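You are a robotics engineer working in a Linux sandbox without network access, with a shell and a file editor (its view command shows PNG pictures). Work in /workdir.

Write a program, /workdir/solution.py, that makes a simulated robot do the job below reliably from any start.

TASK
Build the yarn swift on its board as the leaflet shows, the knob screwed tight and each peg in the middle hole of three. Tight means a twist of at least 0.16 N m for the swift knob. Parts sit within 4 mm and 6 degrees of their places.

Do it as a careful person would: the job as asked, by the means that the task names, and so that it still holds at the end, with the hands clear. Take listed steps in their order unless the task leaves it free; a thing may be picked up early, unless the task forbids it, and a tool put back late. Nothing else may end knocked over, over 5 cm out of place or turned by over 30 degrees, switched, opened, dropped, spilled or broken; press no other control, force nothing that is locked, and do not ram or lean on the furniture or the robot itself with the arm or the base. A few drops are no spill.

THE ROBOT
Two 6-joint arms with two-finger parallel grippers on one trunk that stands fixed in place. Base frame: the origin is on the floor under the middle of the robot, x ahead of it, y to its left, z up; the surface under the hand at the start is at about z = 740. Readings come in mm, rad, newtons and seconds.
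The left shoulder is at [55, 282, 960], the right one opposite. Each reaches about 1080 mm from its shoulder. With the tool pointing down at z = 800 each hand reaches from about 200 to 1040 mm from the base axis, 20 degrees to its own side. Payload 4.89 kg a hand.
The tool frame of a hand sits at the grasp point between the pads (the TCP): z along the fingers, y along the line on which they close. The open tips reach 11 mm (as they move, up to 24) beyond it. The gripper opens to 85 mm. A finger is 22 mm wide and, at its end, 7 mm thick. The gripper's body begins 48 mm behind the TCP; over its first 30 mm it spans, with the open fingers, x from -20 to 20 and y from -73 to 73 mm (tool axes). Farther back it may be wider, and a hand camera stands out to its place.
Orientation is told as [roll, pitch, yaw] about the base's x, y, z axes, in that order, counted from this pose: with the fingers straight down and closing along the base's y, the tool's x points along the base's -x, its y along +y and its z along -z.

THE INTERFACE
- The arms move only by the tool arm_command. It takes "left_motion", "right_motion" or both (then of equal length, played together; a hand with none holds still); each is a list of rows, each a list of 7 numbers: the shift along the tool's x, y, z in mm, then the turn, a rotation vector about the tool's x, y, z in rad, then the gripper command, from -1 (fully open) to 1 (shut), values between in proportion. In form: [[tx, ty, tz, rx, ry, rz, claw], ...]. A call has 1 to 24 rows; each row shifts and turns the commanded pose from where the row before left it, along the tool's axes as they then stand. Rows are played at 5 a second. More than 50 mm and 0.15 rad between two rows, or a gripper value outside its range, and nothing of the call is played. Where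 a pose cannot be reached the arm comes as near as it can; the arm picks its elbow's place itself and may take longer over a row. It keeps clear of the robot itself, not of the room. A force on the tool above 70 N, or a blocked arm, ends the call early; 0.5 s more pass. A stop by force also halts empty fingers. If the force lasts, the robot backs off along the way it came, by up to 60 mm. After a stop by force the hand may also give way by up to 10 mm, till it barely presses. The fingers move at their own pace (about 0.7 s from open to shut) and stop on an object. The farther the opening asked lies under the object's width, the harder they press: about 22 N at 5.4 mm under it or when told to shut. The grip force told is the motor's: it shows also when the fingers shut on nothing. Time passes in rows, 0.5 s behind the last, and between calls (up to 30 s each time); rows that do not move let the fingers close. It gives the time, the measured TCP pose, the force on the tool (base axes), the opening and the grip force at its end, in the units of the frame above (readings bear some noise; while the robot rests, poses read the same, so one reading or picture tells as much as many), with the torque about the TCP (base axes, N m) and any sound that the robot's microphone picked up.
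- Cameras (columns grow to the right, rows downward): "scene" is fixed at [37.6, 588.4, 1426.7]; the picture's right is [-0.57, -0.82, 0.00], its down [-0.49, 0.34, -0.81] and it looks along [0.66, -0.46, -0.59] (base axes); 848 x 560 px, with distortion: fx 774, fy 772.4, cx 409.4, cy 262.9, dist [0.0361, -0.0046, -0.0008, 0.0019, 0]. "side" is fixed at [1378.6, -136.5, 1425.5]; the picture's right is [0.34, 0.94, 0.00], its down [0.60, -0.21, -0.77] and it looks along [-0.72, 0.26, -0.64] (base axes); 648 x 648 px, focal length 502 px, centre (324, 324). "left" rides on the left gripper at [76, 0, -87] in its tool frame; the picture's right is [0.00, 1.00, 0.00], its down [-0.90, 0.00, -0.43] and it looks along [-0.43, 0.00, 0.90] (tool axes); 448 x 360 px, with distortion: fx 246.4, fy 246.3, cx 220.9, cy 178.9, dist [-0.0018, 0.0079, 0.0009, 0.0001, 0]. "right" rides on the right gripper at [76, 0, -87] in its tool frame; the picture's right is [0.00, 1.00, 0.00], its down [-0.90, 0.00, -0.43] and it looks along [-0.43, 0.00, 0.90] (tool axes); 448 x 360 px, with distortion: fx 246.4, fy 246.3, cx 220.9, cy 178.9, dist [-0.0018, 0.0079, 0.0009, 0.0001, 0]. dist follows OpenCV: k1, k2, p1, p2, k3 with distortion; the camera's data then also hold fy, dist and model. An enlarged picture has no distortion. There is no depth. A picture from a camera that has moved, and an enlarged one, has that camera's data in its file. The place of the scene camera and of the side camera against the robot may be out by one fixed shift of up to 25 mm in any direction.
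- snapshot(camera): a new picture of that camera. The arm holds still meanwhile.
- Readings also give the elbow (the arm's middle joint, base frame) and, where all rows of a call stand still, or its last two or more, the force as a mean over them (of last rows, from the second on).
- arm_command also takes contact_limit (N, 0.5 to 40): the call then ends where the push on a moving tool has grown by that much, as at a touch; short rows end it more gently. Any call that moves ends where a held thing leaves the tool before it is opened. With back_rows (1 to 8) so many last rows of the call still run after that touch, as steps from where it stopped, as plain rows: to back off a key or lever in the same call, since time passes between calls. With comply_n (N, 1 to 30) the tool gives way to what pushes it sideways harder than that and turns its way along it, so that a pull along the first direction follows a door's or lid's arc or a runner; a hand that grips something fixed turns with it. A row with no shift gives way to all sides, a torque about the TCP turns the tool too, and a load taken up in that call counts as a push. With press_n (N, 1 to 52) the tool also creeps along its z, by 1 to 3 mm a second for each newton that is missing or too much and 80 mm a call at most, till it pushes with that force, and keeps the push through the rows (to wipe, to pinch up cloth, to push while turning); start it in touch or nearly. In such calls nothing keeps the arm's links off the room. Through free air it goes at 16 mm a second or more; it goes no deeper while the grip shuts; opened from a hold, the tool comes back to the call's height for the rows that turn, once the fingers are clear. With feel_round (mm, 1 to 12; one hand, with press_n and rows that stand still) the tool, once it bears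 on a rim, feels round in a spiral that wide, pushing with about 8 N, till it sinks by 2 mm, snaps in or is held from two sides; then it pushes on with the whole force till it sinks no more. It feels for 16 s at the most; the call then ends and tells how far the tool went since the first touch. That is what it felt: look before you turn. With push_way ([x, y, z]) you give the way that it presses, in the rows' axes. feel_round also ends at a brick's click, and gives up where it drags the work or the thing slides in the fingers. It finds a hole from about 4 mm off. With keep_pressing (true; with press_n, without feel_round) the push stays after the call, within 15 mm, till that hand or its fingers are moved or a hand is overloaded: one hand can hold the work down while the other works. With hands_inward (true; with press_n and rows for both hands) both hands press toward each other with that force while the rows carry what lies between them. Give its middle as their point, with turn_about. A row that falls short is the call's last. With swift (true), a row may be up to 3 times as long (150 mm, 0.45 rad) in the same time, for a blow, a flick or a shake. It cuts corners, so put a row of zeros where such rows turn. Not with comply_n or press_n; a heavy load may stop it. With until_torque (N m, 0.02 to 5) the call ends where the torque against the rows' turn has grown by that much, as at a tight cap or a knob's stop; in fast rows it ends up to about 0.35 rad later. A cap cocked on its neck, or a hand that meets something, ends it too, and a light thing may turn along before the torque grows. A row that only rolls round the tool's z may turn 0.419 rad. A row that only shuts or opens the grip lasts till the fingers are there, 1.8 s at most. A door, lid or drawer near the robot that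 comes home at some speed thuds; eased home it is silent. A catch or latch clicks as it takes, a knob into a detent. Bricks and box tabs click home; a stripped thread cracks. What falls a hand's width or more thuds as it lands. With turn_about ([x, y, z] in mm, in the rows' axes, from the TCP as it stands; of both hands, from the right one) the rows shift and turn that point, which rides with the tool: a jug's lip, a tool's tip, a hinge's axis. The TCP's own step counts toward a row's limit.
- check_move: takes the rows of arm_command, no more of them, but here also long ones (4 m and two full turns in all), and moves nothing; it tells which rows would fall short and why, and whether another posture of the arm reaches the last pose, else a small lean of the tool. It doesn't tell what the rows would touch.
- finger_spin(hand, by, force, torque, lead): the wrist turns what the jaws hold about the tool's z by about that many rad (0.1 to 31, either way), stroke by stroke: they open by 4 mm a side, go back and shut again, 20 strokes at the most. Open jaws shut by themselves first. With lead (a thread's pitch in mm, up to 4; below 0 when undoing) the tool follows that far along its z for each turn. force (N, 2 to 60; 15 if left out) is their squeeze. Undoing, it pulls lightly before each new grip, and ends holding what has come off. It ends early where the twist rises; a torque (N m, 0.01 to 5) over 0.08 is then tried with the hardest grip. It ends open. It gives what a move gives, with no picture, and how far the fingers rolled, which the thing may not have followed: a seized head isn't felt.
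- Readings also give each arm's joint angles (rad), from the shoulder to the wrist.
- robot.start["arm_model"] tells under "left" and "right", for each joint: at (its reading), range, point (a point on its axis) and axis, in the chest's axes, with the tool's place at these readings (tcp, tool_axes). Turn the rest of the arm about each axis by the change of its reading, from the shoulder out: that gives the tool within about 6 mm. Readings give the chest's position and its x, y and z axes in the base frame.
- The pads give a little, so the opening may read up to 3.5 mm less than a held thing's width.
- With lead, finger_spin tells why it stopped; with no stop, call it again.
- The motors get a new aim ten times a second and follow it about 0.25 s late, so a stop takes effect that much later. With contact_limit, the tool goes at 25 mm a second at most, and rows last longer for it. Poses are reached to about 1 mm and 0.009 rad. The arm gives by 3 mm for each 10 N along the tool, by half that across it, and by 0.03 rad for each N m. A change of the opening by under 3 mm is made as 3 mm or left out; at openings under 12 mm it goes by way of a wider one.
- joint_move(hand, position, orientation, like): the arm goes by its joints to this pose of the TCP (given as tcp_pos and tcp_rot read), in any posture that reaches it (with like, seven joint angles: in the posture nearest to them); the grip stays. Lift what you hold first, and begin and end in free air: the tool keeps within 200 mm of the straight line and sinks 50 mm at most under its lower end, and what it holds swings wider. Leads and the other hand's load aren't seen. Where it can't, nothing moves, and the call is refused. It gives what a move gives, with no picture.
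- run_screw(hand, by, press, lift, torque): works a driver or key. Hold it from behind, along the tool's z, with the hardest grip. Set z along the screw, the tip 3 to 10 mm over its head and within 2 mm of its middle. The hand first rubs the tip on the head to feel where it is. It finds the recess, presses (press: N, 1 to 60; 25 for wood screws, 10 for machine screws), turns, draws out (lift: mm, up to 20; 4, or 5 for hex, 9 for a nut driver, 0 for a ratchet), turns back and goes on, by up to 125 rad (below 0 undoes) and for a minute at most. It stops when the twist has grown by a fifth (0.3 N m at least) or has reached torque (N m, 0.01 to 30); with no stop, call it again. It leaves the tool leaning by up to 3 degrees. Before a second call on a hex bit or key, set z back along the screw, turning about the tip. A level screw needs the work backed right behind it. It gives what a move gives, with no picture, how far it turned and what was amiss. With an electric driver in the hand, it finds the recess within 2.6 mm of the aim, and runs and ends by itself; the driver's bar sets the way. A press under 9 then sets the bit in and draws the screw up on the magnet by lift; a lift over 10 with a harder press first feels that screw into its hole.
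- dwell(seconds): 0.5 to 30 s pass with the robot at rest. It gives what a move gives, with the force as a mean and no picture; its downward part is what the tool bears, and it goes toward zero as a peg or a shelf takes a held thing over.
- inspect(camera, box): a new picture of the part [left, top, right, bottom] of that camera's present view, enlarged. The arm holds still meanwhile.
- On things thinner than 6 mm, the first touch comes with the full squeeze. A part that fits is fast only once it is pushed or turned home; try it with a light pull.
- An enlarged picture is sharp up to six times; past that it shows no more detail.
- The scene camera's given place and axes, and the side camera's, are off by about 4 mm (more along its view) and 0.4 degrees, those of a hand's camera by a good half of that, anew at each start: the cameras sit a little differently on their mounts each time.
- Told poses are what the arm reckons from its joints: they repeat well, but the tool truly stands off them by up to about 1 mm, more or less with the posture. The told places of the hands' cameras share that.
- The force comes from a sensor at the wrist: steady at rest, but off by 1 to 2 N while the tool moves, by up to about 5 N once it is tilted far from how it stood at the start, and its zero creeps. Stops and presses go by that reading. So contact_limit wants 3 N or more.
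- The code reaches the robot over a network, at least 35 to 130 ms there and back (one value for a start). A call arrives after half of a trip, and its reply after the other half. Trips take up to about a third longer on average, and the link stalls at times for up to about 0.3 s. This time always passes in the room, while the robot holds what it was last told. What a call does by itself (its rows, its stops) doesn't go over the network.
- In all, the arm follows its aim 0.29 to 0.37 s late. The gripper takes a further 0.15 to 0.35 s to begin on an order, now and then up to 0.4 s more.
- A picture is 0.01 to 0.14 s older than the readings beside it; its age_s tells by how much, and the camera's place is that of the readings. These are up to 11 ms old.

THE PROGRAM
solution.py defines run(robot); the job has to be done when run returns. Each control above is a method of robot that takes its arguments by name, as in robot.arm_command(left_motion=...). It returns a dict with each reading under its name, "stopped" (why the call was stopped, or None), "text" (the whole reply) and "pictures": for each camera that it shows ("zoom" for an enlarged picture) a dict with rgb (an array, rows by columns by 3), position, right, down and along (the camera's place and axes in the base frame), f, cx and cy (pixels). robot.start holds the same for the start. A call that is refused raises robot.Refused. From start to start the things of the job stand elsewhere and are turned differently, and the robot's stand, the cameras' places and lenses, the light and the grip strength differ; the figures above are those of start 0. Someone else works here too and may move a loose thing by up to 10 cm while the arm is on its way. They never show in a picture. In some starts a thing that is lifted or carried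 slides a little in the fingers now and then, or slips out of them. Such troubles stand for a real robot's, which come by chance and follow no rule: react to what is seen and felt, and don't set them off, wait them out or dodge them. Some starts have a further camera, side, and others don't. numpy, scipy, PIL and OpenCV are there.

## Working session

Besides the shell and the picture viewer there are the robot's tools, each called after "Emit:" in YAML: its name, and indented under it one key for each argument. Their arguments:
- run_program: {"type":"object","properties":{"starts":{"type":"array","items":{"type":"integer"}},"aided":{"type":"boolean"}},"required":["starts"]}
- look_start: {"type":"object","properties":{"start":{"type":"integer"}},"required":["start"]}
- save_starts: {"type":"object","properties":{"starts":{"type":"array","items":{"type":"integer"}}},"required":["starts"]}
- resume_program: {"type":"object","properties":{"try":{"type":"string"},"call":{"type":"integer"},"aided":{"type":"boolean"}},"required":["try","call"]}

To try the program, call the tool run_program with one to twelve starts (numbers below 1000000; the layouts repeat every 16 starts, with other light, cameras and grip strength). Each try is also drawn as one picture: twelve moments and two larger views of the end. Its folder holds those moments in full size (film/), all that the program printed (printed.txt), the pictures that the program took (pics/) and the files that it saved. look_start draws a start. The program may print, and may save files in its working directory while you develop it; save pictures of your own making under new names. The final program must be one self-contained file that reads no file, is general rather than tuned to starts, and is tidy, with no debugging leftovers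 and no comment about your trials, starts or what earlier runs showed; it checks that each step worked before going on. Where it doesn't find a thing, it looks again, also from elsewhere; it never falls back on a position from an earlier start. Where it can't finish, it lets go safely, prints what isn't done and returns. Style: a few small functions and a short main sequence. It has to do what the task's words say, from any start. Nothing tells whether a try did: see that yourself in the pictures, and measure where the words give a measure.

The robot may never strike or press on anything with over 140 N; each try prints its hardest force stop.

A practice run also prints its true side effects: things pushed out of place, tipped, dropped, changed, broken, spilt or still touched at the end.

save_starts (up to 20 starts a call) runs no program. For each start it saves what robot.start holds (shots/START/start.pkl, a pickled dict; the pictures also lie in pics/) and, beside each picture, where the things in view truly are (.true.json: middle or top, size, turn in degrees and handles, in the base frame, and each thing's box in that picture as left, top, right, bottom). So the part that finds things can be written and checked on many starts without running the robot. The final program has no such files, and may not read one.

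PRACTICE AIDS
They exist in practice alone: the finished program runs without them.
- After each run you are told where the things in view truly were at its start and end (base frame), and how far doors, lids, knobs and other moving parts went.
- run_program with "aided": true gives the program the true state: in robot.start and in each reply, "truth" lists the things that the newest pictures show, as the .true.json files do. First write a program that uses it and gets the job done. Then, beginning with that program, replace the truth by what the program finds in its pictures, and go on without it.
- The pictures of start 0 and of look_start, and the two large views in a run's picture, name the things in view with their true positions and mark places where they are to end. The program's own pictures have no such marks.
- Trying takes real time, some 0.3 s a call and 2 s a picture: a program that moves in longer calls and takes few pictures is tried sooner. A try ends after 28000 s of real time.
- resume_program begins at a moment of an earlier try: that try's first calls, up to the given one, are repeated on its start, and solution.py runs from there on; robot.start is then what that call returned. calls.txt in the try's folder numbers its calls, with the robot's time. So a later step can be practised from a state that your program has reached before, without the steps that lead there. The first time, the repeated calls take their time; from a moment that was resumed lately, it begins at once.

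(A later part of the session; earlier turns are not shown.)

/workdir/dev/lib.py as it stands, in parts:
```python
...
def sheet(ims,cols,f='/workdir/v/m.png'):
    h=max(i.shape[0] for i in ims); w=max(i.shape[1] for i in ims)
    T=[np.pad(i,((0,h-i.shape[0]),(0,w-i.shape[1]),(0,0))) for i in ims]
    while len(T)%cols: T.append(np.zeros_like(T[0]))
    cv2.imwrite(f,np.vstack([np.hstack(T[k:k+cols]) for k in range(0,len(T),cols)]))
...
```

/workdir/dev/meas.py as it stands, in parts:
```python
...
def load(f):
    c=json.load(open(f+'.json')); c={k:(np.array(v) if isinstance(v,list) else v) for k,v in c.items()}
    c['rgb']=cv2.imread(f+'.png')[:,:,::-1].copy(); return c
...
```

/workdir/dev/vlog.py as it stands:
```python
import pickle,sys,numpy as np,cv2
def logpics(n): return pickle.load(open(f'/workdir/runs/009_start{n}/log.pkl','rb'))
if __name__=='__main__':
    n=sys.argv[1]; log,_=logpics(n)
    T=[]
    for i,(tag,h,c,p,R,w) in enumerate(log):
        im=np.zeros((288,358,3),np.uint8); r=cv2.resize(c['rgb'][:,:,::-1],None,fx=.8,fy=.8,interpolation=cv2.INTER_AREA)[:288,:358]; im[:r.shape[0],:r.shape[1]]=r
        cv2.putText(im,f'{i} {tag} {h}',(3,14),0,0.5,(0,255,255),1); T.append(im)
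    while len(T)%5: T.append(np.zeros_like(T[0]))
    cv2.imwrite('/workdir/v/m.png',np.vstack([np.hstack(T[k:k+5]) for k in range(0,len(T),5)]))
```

```bash
cd /workdir; ls; ls src dev; cat src/a_head.py src/b_shapes.py
```

```text
dev
mont.py
pics
runs
shots
solution.py
src
start0
v
dev:
base.py
cal.pkl
e1.py
e2.py
e3.py
e4.py
e5.py
e6.py
lib.py
meas.py
t1.py
t2.py
t3.py
t4.py
t5.py
t6.py
t7.py
t8.py
t9.py
vlog.py
vlog2.py

src:
a_head.py
b_shapes.py
c_vision.py
"""Build the yarn swift: washer, pale arm, dark arm, knob, four pegs.

Each part is found by fitting its shape to the hand cameras' pictures, looked at again before
it is gripped and while it is held, and checked once it is in place.
Lengths are in mm, angles in degrees; a pose is a 4 x 4 matrix in the base frame.
"""
import functools
import itertools

import cv2
import numpy as np
from scipy.spatial import ConvexHull
from scipy.spatial.transform import Rotation

X, Y, Z = np.eye(3)


class Trouble(Exception):
    """A step went wrong in a way that a fresh look and another try may mend."""


# ---------------------------------------------------------------- poses

def unit(v):
    return v / np.maximum(np.linalg.norm(v, axis=-1, keepdims=True), 1e-9)


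def frame(rotation=np.eye(3), position=(0, 0, 0)):
    pose = np.eye(4)
    pose[:3, :3], pose[:3, 3] = rotation, position
    return pose


def shift(x=0, y=0, z=0):
    return frame(position=(x, y, z))


def turn(axis, degrees):
    return frame(Rotation.from_rotvec(np.radians(degrees) * np.asarray(axis)).as_matrix())


def inverse(pose):
    return frame(pose[:3, :3].T, -pose[:3, :3].T @ pose[:3, 3])


def carry(pose, points):
    return np.asarray(points, float) @ pose[:3, :3].T + pose[:3, 3]


def angle(a, b):
    return np.degrees(np.arccos(np.clip(unit(a) @ unit(b), -1, 1)))


def swing(a, b):
    """The least turn that takes direction a to direction b."""
    return turn(unit(np.cross(a, b) + 1e-7 * X), angle(a, b))


def spin_of(pose):
    return Rotation.from_matrix(pose[:3, :3]).as_rotvec()


# ---------------------------------------------------------------- shapes

class Solid:
    """A convex piece of one tint, or a hole's mouth: its faces, and points along its edges."""

    def __init__(self, corners, tint, hollow=False):
        self.corners, self.tint, self.hollow = np.array(corners, float), tint, hollow
        self.middle = self.corners.mean(0)
        self.radius = np.linalg.norm(self.corners - self.middle, axis=1).max()
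        hull = ConvexHull(self.corners)
        self.faces = np.unique(hull.equations.round(3), axis=0)
        edges = []
        for i, k in itertools.product(range(len(hull.simplices)), range(3)):
            j = hull.neighbors[i, k]
            one, other = hull.equations[[i, j], :3]
            if j > i and one @ other < 0.99999:
                a, b = self.corners[np.delete(hull.simplices[i], k)]
                count = round(np.linalg.norm(b - a) / 1.5 + 0.2)
                edges += [(a + (b - a) * (n + 0.5) / count, unit(b - a), one, other) for n in range(count)]
        self.points, self.tangents, *self.sides = np.array(edges).transpose(1, 0, 2)

    def outline(self, eye):
        """Points of the silhouette seen from eye, and the way off the material at each."""
        rays = self.points - eye
        one, other = ((rays * side).sum(1) < 0 for side in self.sides)
        on = one != other
        out = unit(np.cross(self.tangents[on], rays[on]))
        out *= np.sign((out * (self.points[on] - self.middle)).sum(1, keepdims=True))
        return self.points[on], -out if self.hollow else out

    def hides(self, eye, points, margin=0.0):
        """Which points lie behind this piece, grown by margin, as seen from eye."""
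        rays, centre = unit(points - eye), self.middle - eye
        near = (centre @ centre - (rays @ centre) ** 2 < self.radius ** 2) & (not self.hollow)
        rate = rays[near] @ self.faces[:, :3].T
        depth = (margin - self.faces @ [*eye, 1]) / np.where(abs(rate) < 1e-9, 1e-9, rate)
        enter = np.where(rate < 0, depth, 0).max(1)
        leave = np.where(rate >= 0, depth, np.inf).min(1)
        near[near] = (enter < leave) & (enter < np.linalg.norm(points[near] - eye, axis=1) - 1)
        return near


def block(xs, ys, zs, tint=None):
    return Solid(list(itertools.product(xs, ys, zs)), tint)


def turned(profile, tint=None, sides=24, x=0, hollow=False):
    """A round piece about z, from (radius, height) pairs."""
    around = np.arange(sides) * 2 * np.pi / sides
    return Solid([(x + r * np.cos(a), r * np.sin(a), z) for r, z in profile for a in around], tint, hollow)


def bore(radius, z, tint, x=0):
    return turned([(radius, z - 0.02), (radius, z + 0.02)], tint, 20, x, hollow=True)


def swift_arm(tint, notch_up):
    middle = (-9, 0) if notch_up else (0, 9)
    bars = [block((14.2 * s, 210 * s), (-14, 14), (-9, 9), tint) for s in (1, -1)]
    holes = [bore(4.3, 8, tint, s * x) for x in (110, 150, 190) for s in (1, -1)]
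    return [*bars, block((-14.2, 14.2), (-14, 14), middle, tint), bore(5.4, middle[1] - 1, tint), *holes]


def pad(side):
    corner = [(7 + 4 * np.cos(a), 7 + 4 * np.sin(a)) for a in np.linspace(0, np.pi / 2, 4)]
    rim = [(s * x, z) for x, z in [*corner, (11, -26.5)] for s in (1, -1)]
    return Solid([(x, side * y, z) for x, z in rim for y in (42.6, 44.1)], 'black')


# The loose parts, about their middles, standing as they do in the finished swift.
WASHER = [turned([(20, -5), (20, 5)], 'white', 48), bore(5.3, 4, 'white')]
PALE_ARM = swift_arm('pale', notch_up=True)
DARK_ARM = swift_arm('dark', notch_up=False)
KNOB = [turned([(9, -2), (15.4, 0), (15.8, 13), (13, 16)], 'black', 32),
        turned([(8.7, -16), (8.7, -2)], 'pale'), bore(3, -16, 'pale')]
PEG = [turned([(6.4, 30), (9, 34.7), (9, 39.2), (7.8, 41.5), (4, 43.5)], 'purple'),
       turned([(6.75, -25), (6.3, 32)], 'purple'),
       turned([(8, -27.5), (8, -21), (6.7, -19)], 'purple'),
       turned([(3, -43.7), (4, -42.7), (4, -26)], 'pale', 16)]

# The base and its board, about the foot of the spindle's axis, x away from the robot.
BASE = [turned([(79.85, 0), (79.85, 15.4), (74, 22)], 'pale', 96),
        turned([(5, 22), (5, 50)]), turned([(3, 50), (3, 63)])]
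FIXTURES = [piece for s in (1, -1) for piece in (block((-89, 19), (256 * s, 284 * s), (0, 18), 'teal'),
                                                 block((82 * s, 90 * s), (-13, 13), (0, 8), 'teal'),
                                                 block((-13, 13), (82 * s, 90 * s), (0, 8), 'teal'))]
BOARD_THICKNESS = 12
SLAB = [block((-215, 115), (-340, 340), (-BOARD_THICKNESS, 0))]
LEAFLET_ROOM = [block((x, 500), (y, 600), (0, z)) for x, y, z in ((160, 50, 60), (185, 50, 140), (235, -10, 270))]

PADS = [pad(1), pad(-1)]


def tip_length(opening):
    """How far the fingertips reach beyond the TCP."""
    return np.sqrt(57 ** 2 - (opening / 2 - 6) ** 2) - 32.7


@functools.lru_cache
def gripper(opening):
    """The hand in its tool frame, as boxes and as a cloud of points."""
    half, tip = opening / 2, tip_length(opening)
    boxes = [((-21, 21), (-74, 74), (-78, -47)), ((-42, 42), (-66, 66), (-170, -78)),
             ((42, 100), (-26, 26), (-125, -74))]
    for s in (1, -1):
        boxes += [((-7, 7), (s * half, s * (half + 7.5)), (tip - 3, tip)),
                  ((-11, 11), (s * half, s * (half + 7.5)), (tip - 38, tip - 2)),
                  ((-11, 11), (s * (half + 7), s * (half + 14)), (tip - 38, tip - 13)),
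                  ((-20, 20), (s * (half + 1), s * (half + 30)), (-48, tip - 36))]
    cloud = [point for box in boxes
             for point in itertools.product(*(np.linspace(a, b, int(abs(b - a) / 9) + 2) for a, b in box))]
    return [block(*box) for box in boxes[:1] + boxes[3:]], np.array(cloud)


class Relief:
    """The height of the bench at every spot, in cells of 2 mm."""

    def __init__(self, things, table):
        self.heights = np.full((900, 700), table, np.float32)
        pieces = [carry(pose, solid.corners) for solids, pose in things for solid in solids if not solid.hollow]
        for corners in sorted(pieces, key=lambda corners: corners[:, 2].max()):
            cv2.fillConvexPoly(self.heights, cv2.convexHull(self.cells(corners)), float(corners[:, 2].max()))
        self.widened = cv2.dilate(self.heights, np.ones((3, 3)))

    @staticmethod
    def cells(points):
        return np.clip(np.rint(points[:, :2] / 2) + (0, 450), 0, (699, 899)).astype(np.int32)

    def under(self, points):
        """The points of the surface straight below these."""
        column, row = self.cells(points).T
        return np.column_stack([points[:, :2], self.heights[row, column]])

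    def headroom(self, points):
        column, row = self.cells(points).T
        return (points[:, 2] - self.widened[row, column]).min()
```

```bash
cd /workdir; cat src/c_vision.py; cat dev/lib.py; cat dev/t9.py; cat dev/t4.py
```

```text
# ---------------------------------------------------------------- seeing

HUES = {'pale': (68, 24), 'dark': (34, 20), 'purple': (-58, 35), 'teal': (178, 25)}


def likeness(rgb, tint):
    """How much each colour looks like the tint, from 0 to 1, in light or in shade."""
    light = rgb.mean(-1)
    red, green, blue = np.moveaxis(np.log(rgb + 6), -1, 0)
    chroma = red - green + 1j * (green - blue)
    vivid = np.clip((abs(chroma) - 0.1) / 0.18, 0, 1)
    if tint == 'white':
        return light / 255 * (1 - vivid)
    if tint == 'black':
        return np.clip(1.2 - light / 130, 0, 1) * np.clip(1.6 - 2 * abs(chroma), 0, 1)
    hue, spread = HUES[tint]
    off_hue = (np.angle(chroma, deg=True) - hue + 180) % 360 - 180
    return vivid * np.exp(-(off_hue / spread) ** 2)


class View:
    """An undistorted picture with its camera's pose and the things known to stand in the way."""

    def __init__(self, picture, camera, screens=()):
        self.rgb = cv2.GaussianBlur(picture['rgb'].astype(np.float32), (0, 0), 0.8)
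        self.focal, self.centre = picture['f'], np.array([picture['cx'], picture['cy']])
        self.camera, self.eye, self.screens = camera, camera[:3, 3], list(screens)

    def pixels(self, points):
        local = carry(inverse(self.camera), points)
        return (self.centre + self.focal * local[..., :2] / np.maximum(local[..., 2:], 1)).astype(np.float32)

    def read(self, image, points):
        at = self.pixels(points)
        return cv2.remap(image, at[..., 0], at[..., 1], cv2.INTER_LINEAR, borderMode=cv2.BORDER_REPLICATE)

    def grain(self, points):
        """The size of a pixel at these points."""
        return (points - self.eye) @ self.camera[:3, 2] / self.focal

    def shows(self, points):
        at = self.pixels(points)
        seen = ((at > 3) & (at < np.array(self.rgb.shape[1::-1]) - 4)).all(1)
        for solids, pose in self.screens:
            eye, local = carry(inverse(pose), self.eye), carry(inverse(pose), points)
            for solid in solids:
                seen[seen] = ~solid.hides(eye, local[seen])
        return seen


def outline(solids, pose, eye, shows=None):
    """The shape's edges as seen from eye: points, ways off the material, tints, and weights.

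    The weights give small pieces and holes a fair say beside long edges.
    """
    eye = carry(inverse(pose), eye)
    tinted = [solid for solid in solids if solid.tint]
    points, outs = zip(*(solid.outline(eye) for solid in tinted))
    owner = np.repeat(np.arange(len(tinted)), [len(line) for line in points])
    points, outs = np.vstack(points), np.vstack(outs)
    keep = shows(carry(pose, points)) if shows else np.ones(len(points), bool)
    for solid in solids:
        test = keep & np.array([other is not solid for other in tinted])[owner]
        keep[test] = ~solid.hides(eye, points[test] + 0.3 * outs[test], -0.7)
    owner = owner[keep]
    weights = 1 / np.sqrt(np.bincount(owner)[owner] + 10)
    tints = np.array([solid.tint for solid in tinted])[owner]
    return carry(pose, points[keep]), outs[keep] @ pose[:3, :3].T, tints, weights


def edges(view, points, outs, tints, reach):
    """How far off each outline point the picture's edge lies, and how clear it is (0 to 1)."""
    grain = view.grain(points)
    step = np.maximum(grain * 0.7, reach / 14)
    ticks = np.arange(-20, 21)
    colours = view.read(view.rgb, points[:, None] + (step[:, None] * ticks)[..., None] * outs[:, None])
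    like = np.zeros(colours.shape[:2])
    for tint in set(tints):
        like[tints == tint] = likeness(colours[tints == tint], tint)
    jump = np.linalg.norm(colours[:, 5:-3] - colours[:, 3:-5], axis=2)
    contrast = np.linalg.norm(colours[:, 7:-1] - colours[:, 1:-7], axis=2) / (colours[:, 4:-4].mean(2) + 25)
    clear = np.tanh(contrast / 0.25) * np.sqrt(like[:, :-8] * (1 - 0.8 * like[:, 8:]))
    peak = (jump[:, 1:-1] >= jump[:, :-2]) & (jump[:, 1:-1] > jump[:, 2:])
    offset = step[:, None] * ticks[5:-5]
    near = np.exp(-(offset / np.maximum(reach, 2 * grain)[:, None]) ** 2)
    best = (peak * (clear * np.sqrt(jump))[:, 1:-1] * near).argmax(1)
    row = np.arange(len(points))
    before, top, after = (jump[row, best + n] for n in range(3))
    fine = np.clip((after - before) / (2 * np.maximum(2 * top - before - after, 1e-6)), -1, 1)
    return offset[row, best] + fine * step, clear[row, best + 1] * peak[row, best]


def fit(solids, pose, view, reach=5.0, slack=(5, 5, 5, 6, 6, 6), axes=np.eye(3)):
    """Pull the shape onto the picture's edges. Gives its pose and the share of its outline found.

    slack is how far it may be from the pose given, along and about axes.
    """
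    to_axes = np.kron(np.eye(2), axes.T)
    stiffness = to_axes.T / np.array([*slack[:3], *np.radians(slack[3:])]) ** 2 @ to_axes
    moved = np.zeros(6)
    for reach in np.geomspace(reach, 0.7, 7):
        points, outs, tints, weights = outline(solids, pose, view.eye, view.shows)
        if len(points) < 20:
            return pose, 0.0
        gap, clear = edges(view, points, outs, tints, reach)
        lever, grain = np.hstack([outs, np.cross(points - pose[:3, 3], outs)]), view.grain(points)
        noise, change = 0.2 * reach + 0.7 * grain, np.zeros(6)
        for width in (4, 2, 1, 1):
            trust = 2.5 * weights * clear / (1 + ((gap - lever @ change) / (width * noise)) ** 2) ** 2 / noise ** 2
            change = np.linalg.solve(lever.T * trust @ lever + stiffness, lever.T @ (trust * gap) - stiffness @ moved)
        moved += change
        pose = frame(Rotation.from_rotvec(change[3:]).as_matrix() @ pose[:3, :3], pose[:3, 3] + change[:3])
    found = np.clip(clear / 0.3, 0, 1) * (abs(gap - lever @ change) < 0.35 + grain)
    return pose, np.average(found, weights=weights)


def best_fit(solids, guesses, view, enough=0.93, **how):
    best = None, -1.0
    for guess in guesses:
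        best = max(best, fit(solids, guess, view, **how), key=lambda result: result[1])
        if best[1] >= enough:
            break
    return best


def search(solids, rests, ground, view):
    """Where the picture's colours suggest the shape, as (score, pose) pairs.

    rests are the poses in which it can lie on the origin; ground holds the points that it may lie on.
    """
    maps = {solid.tint: likeness(view.rgb, solid.tint) for solid in solids if solid.tint}
    inked = cv2.dilate(maps[solids[0].tint], np.ones((7, 7))) > 0.3
    ground = ground[view.shows(ground + rests[0][:3, 3])]
    ground = ground[inked[tuple(view.pixels(ground + rests[0][:3, 3]).astype(int).T[::-1])]]
    patch_size = max(120, 4 * solids[0].radius)
    patches, patch_of = np.unique(ground[:, :2] // patch_size, axis=0, return_inverse=True)
    results = []
    for patch, rest in itertools.product(range(len(patches)), rests):
        spots = ground[patch_of.ravel() == patch]
        middle = spots.mean(0)
        points, outs, tints, weights = outline(solids, shift(*middle) @ rest, view.eye)
        for count in (16, 110):
            picks = np.searchsorted(weights.cumsum(), (np.arange(count) + 0.5) / count * weights.sum())
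            score = np.zeros(len(spots))
            for tint in set(tints[picks]):
                pick = picks[tints[picks] == tint]
                probes = (spots - middle)[:, None] + points[pick]
                inner, outer = (view.read(maps[tint], probes + way * outs[pick]) for way in (-3.5, 3.5))
                score += (inner - outer).sum(1) / count
            order = np.argsort(-score)[:250]
            spots, score = spots[order], score[order]
        apart = np.flatnonzero(np.linalg.norm(spots - spots[0], axis=1) > 30)
        results += [(score[n], shift(*spots[n]) @ rest) for n in [0, *apart[:1]]]
    return results

import sys,glob,pickle,json,numpy as np,cv2
sys.path.insert(0,'/workdir/dev')
for f in sorted(glob.glob('/workdir/src/[a-y]_*.py')): exec(compile(open(f).read(),f,'exec'))
np.set_printoptions(precision=2, suppress=True, linewidth=200)
from vlog import logpics
STARTS=[0,1,2,3,4,5,6,8,10,11,14,15]
def told(c): return frame(np.stack([c['right'],c['down'],c['along']],1),c['position'])
def loadpic(f):
    c=json.load(open(f+'.json')); c={k:(np.array(v) if isinstance(v,list) else v) for k,v in c.items()}
    c['rgb']=cv2.imread(f+'.png')[:,:,::-1].copy(); return c
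def draw(view,items,k=2,gamma=.7,tag='',marks=True):
    im=cv2.resize((255*(np.clip(view.rgb[:,:,::-1],0,255)/255)**gamma).astype(np.uint8),None,fx=k,fy=k,interpolation=cv2.INTER_CUBIC)
    for solids,pose in items:
        P,O,T,_=outline(solids,pose,view.eye,view.shows)
        if len(P)==0: continue
        g,c=edges(view,P,O,T,.7)
        ok=(abs(g)<.35+view.grain(P))&(c>.15)
        for u,o in zip(view.pixels(P),ok): cv2.circle(im,tuple(int(16*((a+.5)*k-.5)) for a in u),int(16*max(.8,k*.55)),(0,255,0) if o or not marks else (0,0,255),-1,cv2.LINE_AA,4)
    cv2.putText(im,tag,(3,16),0,.55,(0,255,255),1,cv2.LINE_AA)
    return im
def sheet(ims,cols,f='/workdir/v/m.png'):
    h=max(i.shape[0] for i in ims); w=max(i.shape[1] for i in ims)
    T=[np.pad(i,((0,h-i.shape[0]),(0,w-i.shape[1]),(0,0))) for i in ims]
    while len(T)%cols: T.append(np.zeros_like(T[0]))
    cv2.imwrite(f,np.vstack([np.hstack(T[k:k+cols]) for k in range(0,len(T),cols)]))
CAL=pickle.load(open('/workdir/dev/cal.pkl','rb'))
def gscreen(w): return gripper(round(w))[0]
def lview(n,entry):
    tag,h,c,p,R,w=entry
    cam=told(c)@CAL[n,h][0]
    return View(c,cam,[(gscreen(w),cam@inverse(CAL[n,h][1]))])
def tune(build,x0,cases,rounds=3,reach=1.5,verbose=True):
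    """joint Gauss-Newton on the dimensions, poses refitted"""
    x=np.array(x0,float); poses=[c[1] for c in cases]
    for r in range(rounds):
        sol=build(x); alt=[build(x+.3*e) for e in np.eye(len(x))]
        A=np.eye(len(x))*3; b=np.zeros(len(x)); sc=[]
        for i,(v,T0,slack) in enumerate(cases):
            T,s=fit(sol,T0,v,reach=4,slack=slack); poses[i]=T; sc.append(s)
            P,O,Ti,_=outline(sol,T,v.eye,v.shows)
            if len(P)<10: continue
            g,c=edges(v,P,O,Ti,reach)
            J=[]
            for a in alt:
                P2,O2,_,_=outline(a,T,v.eye,v.shows)
                rays=unit(P-v.eye); D=P2[None]-P[:,None]; D2=D-(D*rays[:,None]).sum(2,keepdims=True)*rays[:,None]
                k=(np.linalg.norm(D2,axis=2)+3*(1-O@O2.T)).argmin(1); d=D[np.arange(len(P)),k]
                J.append(np.clip((d*(O+O2[k])/2).sum(1)/.3,-1.5,1.5))
            L=np.hstack([np.array(J).T,O,np.cross(P-T[:3,3],O)])
            sg=.1+v.grain(P); w=c/(1+(g/(3*sg))**2)**2/(3*sg)**2
            H=L.T*w@L; h=L.T@(w*g); n=len(x)
            st=1/np.array([*slack[:3],*np.radians(slack[3:])])**2
            H[n:,n:]+=np.diag(st); h[n:]-=st*np.r_[T[:3,3]-T0[:3,3],spin_of(frame(T[:3,:3]@T0[:3,:3].T))]
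            K=H[:n,n:]@np.linalg.inv(H[n:,n:]); A+=H[:n,:n]-K@H[n:,:n]; b+=h[:n]-K@h[n:]
        x+=np.clip(np.linalg.solve(A,b),-1,1)
        if verbose: print(x,'score %.2f min %.2f'%(np.mean(sc),np.min(sc)))
    return x,poses
def truths(th,k): return [t for t in th if k in t['name']]
from lib import *
import time
def rests(solids,tilts,yaws):
    out=[]
    for t,ys in zip(tilts,yaws):
        low=min(carry(t,s.corners)[:,2].min() for s in solids)
        out+=[shift(z=-low)@turn(Z,a)@t for a in ys]
    return out
I=np.eye(4)
R={'washer':(WASHER,rests(WASHER,[I],[[0]])),'pale':(PALE_ARM,rests(PALE_ARM,[I],[range(0,180,3)])),'dark':(DARK_ARM,rests(DARK_ARM,[I],[range(0,180,3)])),
 'knob':(KNOB,rests(KNOB,[I,turn(Y,180),turn(Y,66)],[[0],[0],range(0,360,30)])),'peg':(PEG,[shift(z=27.5)]+rests(PEG,[turn(Y,89)],[range(0,360,15)]))}
tt={k:0 for k in R}
for n in STARTS[:int(sys.argv[1])]:
    log,th=logpics(n)
    S=np.array(truths(th,'pale')[0]['centre'])+[120,0,-9]; B=shift(*S)
    rel=Relief([(SLAB+FIXTURES+BASE,B)],740)
    g=np.mgrid[-290:330:3,-480:480:3,0:1].reshape(3,-1).T; ground=rel.under(carry(B,g))
    views=[lview(n,e) for e in log if e[0]=='wide']
    o=f'{n:2d}'
    for k,(sol,rs) in R.items():
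        t=time.time()
        res=sorted([r for v in views for r in search(sol,rs,ground,v)],key=lambda r:-r[0]); tt[k]+=time.time()-t
        tr=[np.array(t['centre']) for t in truths(th,k)]
        d=lambda T:min(np.linalg.norm(T[:3,3]-p) for p in tr)
        good=[r for r in res if d(r[1])<15]; bad=[r for r in res if d(r[1])>(60 if k=='peg' else 30)]
        o+=f' | {k} {good[0][0]:.2f} d{d(good[0][1]):4.1f} t{angle(good[0][1][:3,2],Z):3.0f} bad {bad[0][0] if bad else 0:.2f} {d(bad[0][1]) if bad else 0:3.0f}' if good else f' | {k} none'
    print(o)
print(tt)
from lib import *
ims=[]; CAL={}
for n in STARTS:
    log,th=logpics(n)
    S=np.array([t for t in th if 'pale' in t['name']][0]['centre'])+[120,0,-9]
    for tag,h,c,p,R,w in log:
        tool=frame(R,p)
        if tag=='fingers':
            M=inverse(tool)@told(c)
            v=View(c,M)
            D,s=best_fit(PADS,[shift(*d) for d in itertools.product((-2,2),(-2,2),(-3,0,3))],[v],reach=3,slack=(4,4,4,.2,.2,.2))
            D,s=fit(PADS,D,[v],reach=1,slack=(3,3,3,.2,.2,.2))
            M2=inverse(D)@M
            print(n,h,w,'%.2f'%s,M2[:3,3],np.degrees(spin_of(D)))
            CAL.setdefault((n,h),(inverse(M)@M2,M2))
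            if s<.8 and len(ims)<6: ims.append(draw(v,[(PADS,D)],1.4))
pickle.dump(CAL,open('/workdir/dev/cal.pkl','wb'))
if ims: sheet(ims,3)
```

View /workdir/start0/pics/000_scene.png

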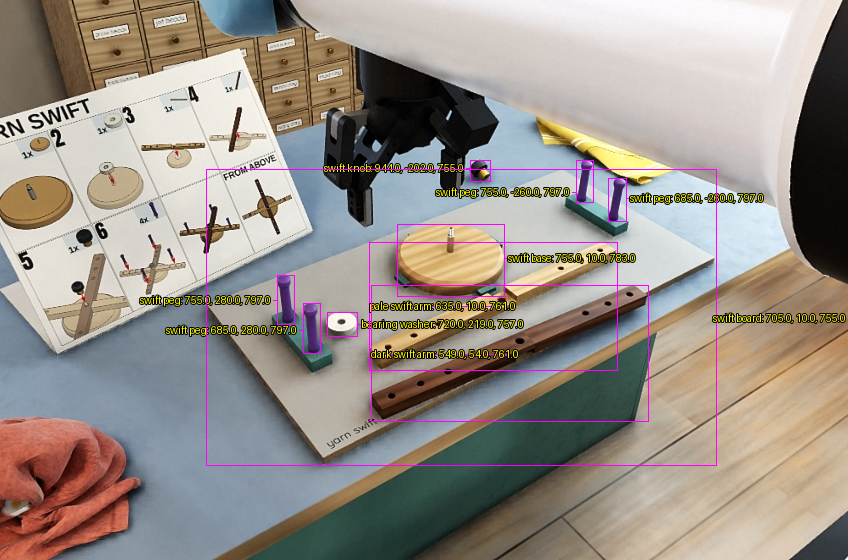

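```bash
cd /workdir; cat solution.py; cat dev/base.py | head -150; ls runs; cat shots/0/pics/*scene.true.json 2>/dev/null | head -120
```

```text
import numpy as np, cv2, pickle, time
from scipy.spatial.transform import Rotation as Rot
np.set_printoptions(precision=2, suppress=True, linewidth=160)
DOWN = np.diag([-1.0, 1.0, -1.0])
def rot(axis, a): 
    axis=np.asarray(axis,float); return Rot.from_rotvec(axis/np.linalg.norm(axis)*a).as_matrix()
def down(yaw=0, pitch=0): return rot([0,0,1],np.radians(yaw))@rot([0,1,0],np.radians(-pitch))@DOWN
class Hand:
    def __init__(s, robot, name):
        s.robot, s.name, s.claw = robot, name, -1.0
        s.take(robot.start)
        if s.r[name+'_grip_force']>5: s.claw=1.0
        else: s.claw=float(np.clip(1-2*s.w/85,-1,1))
    def take(s, r):
        s.r=r; n=s.name
        s.p=np.array(r[n+'_tcp_pos']); s.R=Rot.from_euler('xyz',r[n+'_tcp_rot']).as_matrix()@DOWN
        s.w=r[n+'_gripper_width']; s.f=np.array(r[n+'_wrist_force']); s.m=np.array(r[n+'_moment']); s.q=np.array(r[n+'_joint angles'])
        return r
    def say(s,tag=''):
        r=s.r;n=s.name
        print(tag,n,'t',r['clock'],'p',s.p,'rot',r[n+'_tcp_rot'],'w',s.w,'g',r[n+'_grip_force'],'f',s.f,'m',r[n+'_moment'],'q7',s.q[6], [l[:110] for l in r['text'].split('\n') if not l.startswith(('left_','right_','clock','chest','left j','right j'))])
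    def rows(s, rows, **kw):
        for k in range(0,len(rows),24):
            r=s.take(s.robot.arm_command(**{s.name+'_motion':[[float(x) for x in a] for a in rows[k:k+24]]},**kw))
            if r['stopped']: break
        return r
    def go(s, p, R=None, step=40, turn=0.14, **kw):
        p=np.array(p,float); R=s.R if R is None else R
        rv=Rot.from_matrix(s.R.T@R).as_rotvec(); d=p-s.p
        n=int(max(1,np.ceil(np.linalg.norm(d)/step),np.ceil(np.linalg.norm(rv)/turn)))
        rows=[]
        for k in range(n):
            Rk=s.R@Rot.from_rotvec(rv*k/n).as_matrix()
            rows.append([*(Rk.T@d/n),*(rv/n),s.claw])
        return s.rows(rows,**kw)
    def grip(s, w):
        s.claw=float(np.clip(1-2*w/85,-1,1)); return s.rows([[0]*6+[s.claw]])
def project(c, P):
    d=np.asarray(P,float)-c['position']; z=d@c['along']
    return np.stack([c['cx']+c['f']*(d@c['right'])/z, c['cy']+c.get('fy',c['f'])*(d@c['down'])/z],-1)
def truth(r,name): return [t for t in r['truth'] if t['name']==name] if isinstance(r['truth'],list) else [t for t in r['truth']['things'] if t['name']==name]
def look(h,P,half=50):
    r=h.r
    c=dict(position=h.p+h.R@[76,0,-87],right=h.R@[0,1,0],down=h.R@[-.902,0,-.431],along=h.R@[-.431,0,.902],f=246.4,cx=221,cy=179)
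    u=project(c,P)
    u=np.clip(u,[half,half*.8],[448-half,360-half*.8])
    return h.robot.inspect(camera=h.name,box=[int(u[0]-half),int(u[1]-half*.8),int(u[0]+half),int(u[1]+half*.8)])
def tr(h,*names):
    r=h.robot.snapshot(camera='scene')
    for t in r['truth']:
        if any(n in t['name'] for n in names): print('  T',t['name'][-9:],*t['centre'],'yaw',t['yaw'],'tilt',t['tilt'],end=';')
    print()
def run(robot):
    L,H=Hand(robot,'left'),Hand(robot,'right')
    things={}; log=[]
    def note(r):
        for t in r['truth']:
            if 'size' in t: things[(t['name'],tuple(t['centre']))]=t
    def keep(tag,h,r):
        note(r); log.append((tag,h.name,{k:v for k,v in r['pictures']['zoom'].items()},h.p,h.R,h.w))
    note(robot.start)
    pale=[t for t in things.values() if 'pale' in t['name']][0]
    S=np.array(pale['centre'])+[120,0,0]
    for h,s in ((L,1),(H,-1)):
        h.go([S[0]-175,S[1]+s*190,1190],down(0,10))
    for h in (L,H):
        h.take(robot.dwell(seconds=0.5))
        keep('wide',h,robot.inspect(camera=h.name,box=[0,0,448,360]))
        keep('fingers',h,robot.inspect(camera=h.name,box=[70,150,370,360]))
    get=lambda n:[np.array(t['centre']) for t in things.values() if n in t['name']]
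    for h in (L,H):
        keep('base',h,look(h,S,75))
        keep('dark',h,look(h,get('dark')[0],130))
        for k in get('knob'): keep('knob',h,look(h,k,38))
    keep('washer',L,look(L,get('washer')[0],38))
    pegs=sorted(get('peg'),key=lambda p:(p[1],p[0]))
    keep('peg',L,look(L,pegs[-1],38)); keep('peg',H,look(H,pegs[0],38))
    h,o,s=(L,H,1) if S[1]>0 else (H,L,-1)
    o.go([450,-s*420,1100],down())
    lean=max(0,(np.hypot(S[0]-60,abs(S[1])-420)-895)/4)
    for yaw in (0,-s*90):
        h.go([S[0]-20,S[1]+s*10,880],down(yaw)); h.take(robot.dwell(seconds=0.5))
        keep('base close',h,look(h,S,150)); keep('spindle',h,look(h,S+[0,0,35],38))
    d=get('dark')[0]
    h.go(d+[0,s*30,85],down(-s*90)); h.take(robot.dwell(seconds=0.5))
    keep('dark close',h,look(h,d+[0,s*50,0],120))
    keep('fingers',h,robot.inspect(camera=h.name,box=[70,150,370,360]))
    keep('finger',h,robot.inspect(camera=h.name,box=[40,205,160,320]))
    pickle.dump((log,list(things.values())),open('log.pkl','wb'))
import numpy as np, cv2, pickle, time
from scipy.spatial.transform import Rotation as Rot
np.set_printoptions(precision=2, suppress=True, linewidth=160)
DOWN = np.diag([-1.0, 1.0, -1.0])
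def rot(axis, a): 
    axis=np.asarray(axis,float); return Rot.from_rotvec(axis/np.linalg.norm(axis)*a).as_matrix()
def down(yaw=0, pitch=0): return rot([0,0,1],np.radians(yaw))@rot([0,1,0],np.radians(-pitch))@DOWN
class Hand:
    def __init__(s, robot, name):
        s.robot, s.name, s.claw = robot, name, -1.0
        s.take(robot.start)
        if s.r[name+'_grip_force']>5: s.claw=1.0
        else: s.claw=float(np.clip(1-2*s.w/85,-1,1))
    def take(s, r):
        s.r=r; n=s.name
        s.p=np.array(r[n+'_tcp_pos']); s.R=Rot.from_euler('xyz',r[n+'_tcp_rot']).as_matrix()@DOWN
        s.w=r[n+'_gripper_width']; s.f=np.array(r[n+'_wrist_force']); s.m=np.array(r[n+'_moment']); s.q=np.array(r[n+'_joint angles'])
        return r
    def say(s,tag=''):
        r=s.r;n=s.name
        print(tag,n,'t',r['clock'],'p',s.p,'rot',r[n+'_tcp_rot'],'w',s.w,'g',r[n+'_grip_force'],'f',s.f,'m',r[n+'_moment'],'q7',s.q[6], [l[:110] for l in r['text'].split('\n') if not l.startswith(('left_','right_','clock','chest','left j','right j'))])
    def rows(s, rows, **kw):
        for k in range(0,len(rows),24):
            r=s.take(s.robot.arm_command(**{s.name+'_motion':[[float(x) for x in a] for a in rows[k:k+24]]},**kw))
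            if r['stopped']: break
        return r
    def go(s, p, R=None, step=40, turn=0.14, **kw):
        p=np.array(p,float); R=s.R if R is None else R
        rv=Rot.from_matrix(s.R.T@R).as_rotvec(); d=p-s.p
        n=int(max(1,np.ceil(np.linalg.norm(d)/step),np.ceil(np.linalg.norm(rv)/turn)))
        rows=[]
        for k in range(n):
            Rk=s.R@Rot.from_rotvec(rv*k/n).as_matrix()
            rows.append([*(Rk.T@d/n),*(rv/n),s.claw])
        return s.rows(rows,**kw)
    def grip(s, w):
        s.claw=float(np.clip(1-2*w/85,-1,1)); return s.rows([[0]*6+[s.claw]])
def project(c, P):
    d=np.asarray(P,float)-c['position']; z=d@c['along']
    return np.stack([c['cx']+c['f']*(d@c['right'])/z, c['cy']+c.get('fy',c['f'])*(d@c['down'])/z],-1)
def truth(r,name): return [t for t in r['truth'] if t['name']==name] if isinstance(r['truth'],list) else [t for t in r['truth']['things'] if t['name']==name]
def look(h,P,half=50):
    r=h.r
    c=dict(position=h.p+h.R@[76,0,-87],right=h.R@[0,1,0],down=h.R@[-.902,0,-.431],along=h.R@[-.431,0,.902],f=246.4,cx=221,cy=179)
    u=project(c,P)
    u=np.clip(u,[half,half*.8],[448-half,360-half*.8])
    return h.robot.inspect(camera=h.name,box=[int(u[0]-half),int(u[1]-half*.8),int(u[0]+half),int(u[1]+half*.8)])
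def tr(h,*names):
    r=h.robot.snapshot(camera='scene')
    for t in r['truth']:
        if any(n in t['name'] for n in names): print('  T',t['name'][-9:],*t['centre'],'yaw',t['yaw'],'tilt',t['tilt'],end=';')
    print()
002_start1
004_start13
005_start13
006_start13
007_start13
008_start13
009_start0
009_start1
009_start10
009_start11
009_start14
009_start15
009_start2
009_start3
009_start4
009_start5
009_start6
009_start8
{"time_s": 0.0, "things": [{"name": "bearing washer", "centre": [720.0, 219.0, 757.0], "size": [40.0, 40.0, 10.0], "yaw": -146.0, "tilt": 0, "foot_top_z": [752.0, 762.0], "box": [327, 312, 357, 336]}, {"name": "pale swift arm", "centre": [635.0, 10.0, 761.0], "size": [420.0, 28.0, 18.0], "yaw": -90.0, "tilt": 0, "foot_top_z": [752.0, 770.0], "box": [369, 242, 617, 370]}, {"name": "dark swift arm", "centre": [549.0, 54.0, 761.0], "size": [420.0, 28.0, 18.0], "yaw": -94.0, "tilt": 0, "foot_top_z": [752.0, 770.0], "box": [371, 285, 648, 421]}, {"name": "swift peg", "centre": [685.0, 280.0, 797.0], "size": [18.0, 18.0, 87.0], "yaw": -90.0, "tilt": 0, "foot_top_z": [754.0, 841.0], "box": [303, 303, 320, 353]}, {"name": "swift peg", "centre": [755.0, 280.0, 797.0], "size": [18.0, 18.0, 87.0], "yaw": -90.0, "tilt": 0, "foot_top_z": [754.0, 841.0], "box": [277, 275, 294, 324]}, {"name": "swift peg", "centre": [685.0, -260.0, 797.0], "size": [18.0, 18.0, 87.0], "yaw": -90.0, "tilt": 0, "foot_top_z": [754.0, 841.0], "box": [608, 178, 626, 221]}, {"name": "swift peg", "centre": [755.0, -260.0, 797.0], "size": [18.0, 18.0, 87.0], "yaw": -90.0, "tilt": 0, "foot_top_z": [754.0, 841.0], "box": [576, 160, 593, 202]}, {"name": "swift knob", "centre": [944.0, -202.0, 755.0], "size": [32.0, 32.0, 32.0], "yaw": 121.0, "tilt": 66, "foot_top_z": [728.0, 782.0], "box": [470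, 160, 490, 181]}, {"name": "swift board", "centre": [705.0, 10.0, 755.0], "size": [680.0, 330.0, 30.0], "yaw": -90.0, "tilt": 0, "foot_top_z": [740.0, 770.0], "box": [206, 169, 716, 465]}, {"name": "swift base", "centre": [755.0, 10.0, 783.0], "size": [160.0, 160.0, 63.0], "yaw": -90.0, "tilt": 0, "foot_top_z": [752.0, 815.0], "box": [397, 224, 504, 296]}]}
```

```bash
cd /workdir; export OMP_NUM_THREADS=1 OPENBLAS_NUM_THREADS=1; cat dev/vlog.py; python - <<'E'
import sys; sys.path.insert(0,'dev')
from lib import *
ims=[]
for n in (0,2,1):
    log,th=logpics(n)
    for e in log:
        if e[0] in('wide',): ims.append(e[2]['rgb'][:,:,::-1])
    ims.append([e for e in log if e[0]=='base close'][0][2]['rgb'][:,:,::-1])
sheet(ims,3)
E
python - <<'E'
import pickle,numpy as np
for n in range(16):
    s=pickle.load(open(f'/workdir/shots/{n}/start.pkl','rb'))
    print(n,np.round(s['left_tcp_pos']),np.round(s['left_tcp_rot'],2),np.round(s['right_tcp_pos']),np.round(s['right_tcp_rot'],2),np.round(s['chest position']),list(s['pictures']))
print(s.keys()); print(s['arm_model']['right'])
E
```

```text
import pickle,sys,numpy as np,cv2
def logpics(n): return pickle.load(open(f'/workdir/runs/009_start{n}/log.pkl','rb'))
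if __name__=='__main__':
    n=sys.argv[1]; log,_=logpics(n)
    T=[]
    for i,(tag,h,c,p,R,w) in enumerate(log):
        im=np.zeros((288,358,3),np.uint8); r=cv2.resize(c['rgb'][:,:,::-1],None,fx=.8,fy=.8,interpolation=cv2.INTER_AREA)[:288,:358]; im[:r.shape[0],:r.shape[1]]=r
        cv2.putText(im,f'{i} {tag} {h}',(3,14),0,0.5,(0,255,255),1); T.append(im)
    while len(T)%5: T.append(np.zeros_like(T[0]))
    cv2.imwrite('/workdir/v/m.png',np.vstack([np.hstack(T[k:k+5]) for k in range(0,len(T),5)]))
0 [ 492.  268. 1090.] [ 0.  0. -0.] [ 543. -137. 1059.] [ 0. -0.  0.] [  0.  -0. 960.] ['scene', 'right', 'left', 'side']
1 [ 504.  245. 1086.] [0. 0. 0.] [ 586. -200. 1004.] [ 0. -0.  0.] [  0.   0. 960.] ['scene', 'right', 'left', 'side']
2 [ 629.  283. 1040.] [-0.  0.  0.] [ 528. -189. 1079.] [0. 0. 0.] [ -0.  -0. 960.] ['scene', 'right', 'left', 'side']
3 [ 609.  457. 1079.] [0. 0. 0.] [ 540. -149. 1093.] [ 0.  0. -0.] [  0.   0. 960.] ['scene', 'right', 'left', 'side']
4 [546. 293. 998.] [0. 0. 0.] [ 592. -117. 1069.] [ 0.  0. -0.] [ -0.  -0. 960.] ['scene', 'right', 'left', 'side']
5 [ 664.  396. 1081.] [0. 0. 0.] [ 544. -245. 1028.] [0. 0. 0.] [  0.   0. 960.] ['scene', 'right', 'left', 'side']
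6 [ 579.  158. 1035.] [0. 0. 0.] [ 553. -298. 1067.] [0. 0. 0.] [ -0.  -0. 960.] ['scene', 'right', 'left', 'side']
7 [ 648.  319. 1086.] [ 0.  0. -0.] [ 585. -300. 1009.] [0. 0. 0.] [ -0.   0. 960.] ['scene', 'right', 'left', 'side']
8 [ 675.  429. 1064.] [0. 0. 0.] [ 550. -112. 1015.] [0. 0. 0.] [ -0.  -0. 960.] ['scene', 'right', 'left', 'side']
9 [ 597.  348. 1085.] [0. 0. 0.] [ 604.  -74. 1029.] [0. 0. 0.] [ -0.  -0. 960.] ['scene', 'right', 'left', 'side']
10 [ 536.  165. 1001.] [0. 0. 0.] [ 485. -280. 1094.] [0. 0. 0.] [  0.   0. 960.] ['scene', 'right', 'left', 'side']
11 [ 638.  414. 1012.] [0. 0. 0.] [ 555.  -77. 1084.] [0. 0. 0.] [ -0.  -0. 960.] ['scene', 'right', 'left', 'side']
12 [ 512.  230. 1056.] [ 0.  0. -0.] [ 646. -253. 1031.] [0. 0. 0.] [ -0.   0. 960.] ['scene', 'right', 'left', 'side']
13 [ 660.  280. 1070.] [0. 0. 0.] [ 568. -281. 1019.] [ 0.  0. -0.] [  0.   0. 960.] ['scene', 'right', 'left', 'side']
14 [ 537.  162. 1060.] [0. 0. 0.] [ 689. -262. 1038.] [0. 0. 0.] [  0.  -0. 960.] ['scene', 'right', 'left', 'side']
15 [550. 339. 995.] [0. 0. 0.] [ 633. -248. 1022.] [ 0. -0.  0.] [ -0.   0. 960.] ['scene', 'right', 'left', 'side']
dict_keys(['stopped', 'text', 'clock', 'left_tcp_pos', 'left_tcp_rot', 'left_wrist_force', 'left_moment', 'left_gripper_width', 'left_grip_force', 'left_joint angles', 'left_elbow', 'right_tcp_pos', 'right_tcp_rot', 'right_wrist_force', 'right_moment', 'right_gripper_width', 'right_grip_force', 'right_joint angles', 'right_elbow', 'chest position', 'chest axes', 'pictures', 'arm_model'])
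{'at': [0.06685, 0.2515, 0.0, 1.59785, 1.85145, 1.57045, 0.0665], 'range': [[-2.96706, 2.96706], [-1.65806, 1.95477], [0.0, 0.0], [0.03491, 2.86234], [-1.15192, 4.76475], [-2.96706, 2.96706], [-3.05433, 3.05433]], 'point': [[60.0, -420.0, 0.0], [50.8, -282.3, 0.0], [50.8, -282.3, 0.0], [165.1, -406.0, 411.6], [541.1, -380.8, 303.8], [532.7, -254.1, 303.8], [632.6, -247.3, 204.0]], 'axis': [[0.0, 0.0, 1.0], [-0.0668, 0.9978, 0.0], [0.0, 0.0, 0.0], [-0.0668, 0.9978, 0.0], [0.0668, -0.9978, 0.0], [-0.9978, -0.0668, -0.002], [0.002, 0.0004, -1.0]], 'slides': [False, False, False, False, False, False, False], 'tcp': [632.9, -247.3, 62.0], 'tool_axes': [[-1.0, -0.0004, -0.002], [-0.0004, 1.0, 0.0004], [0.002, 0.0004, -1.0]]}
```

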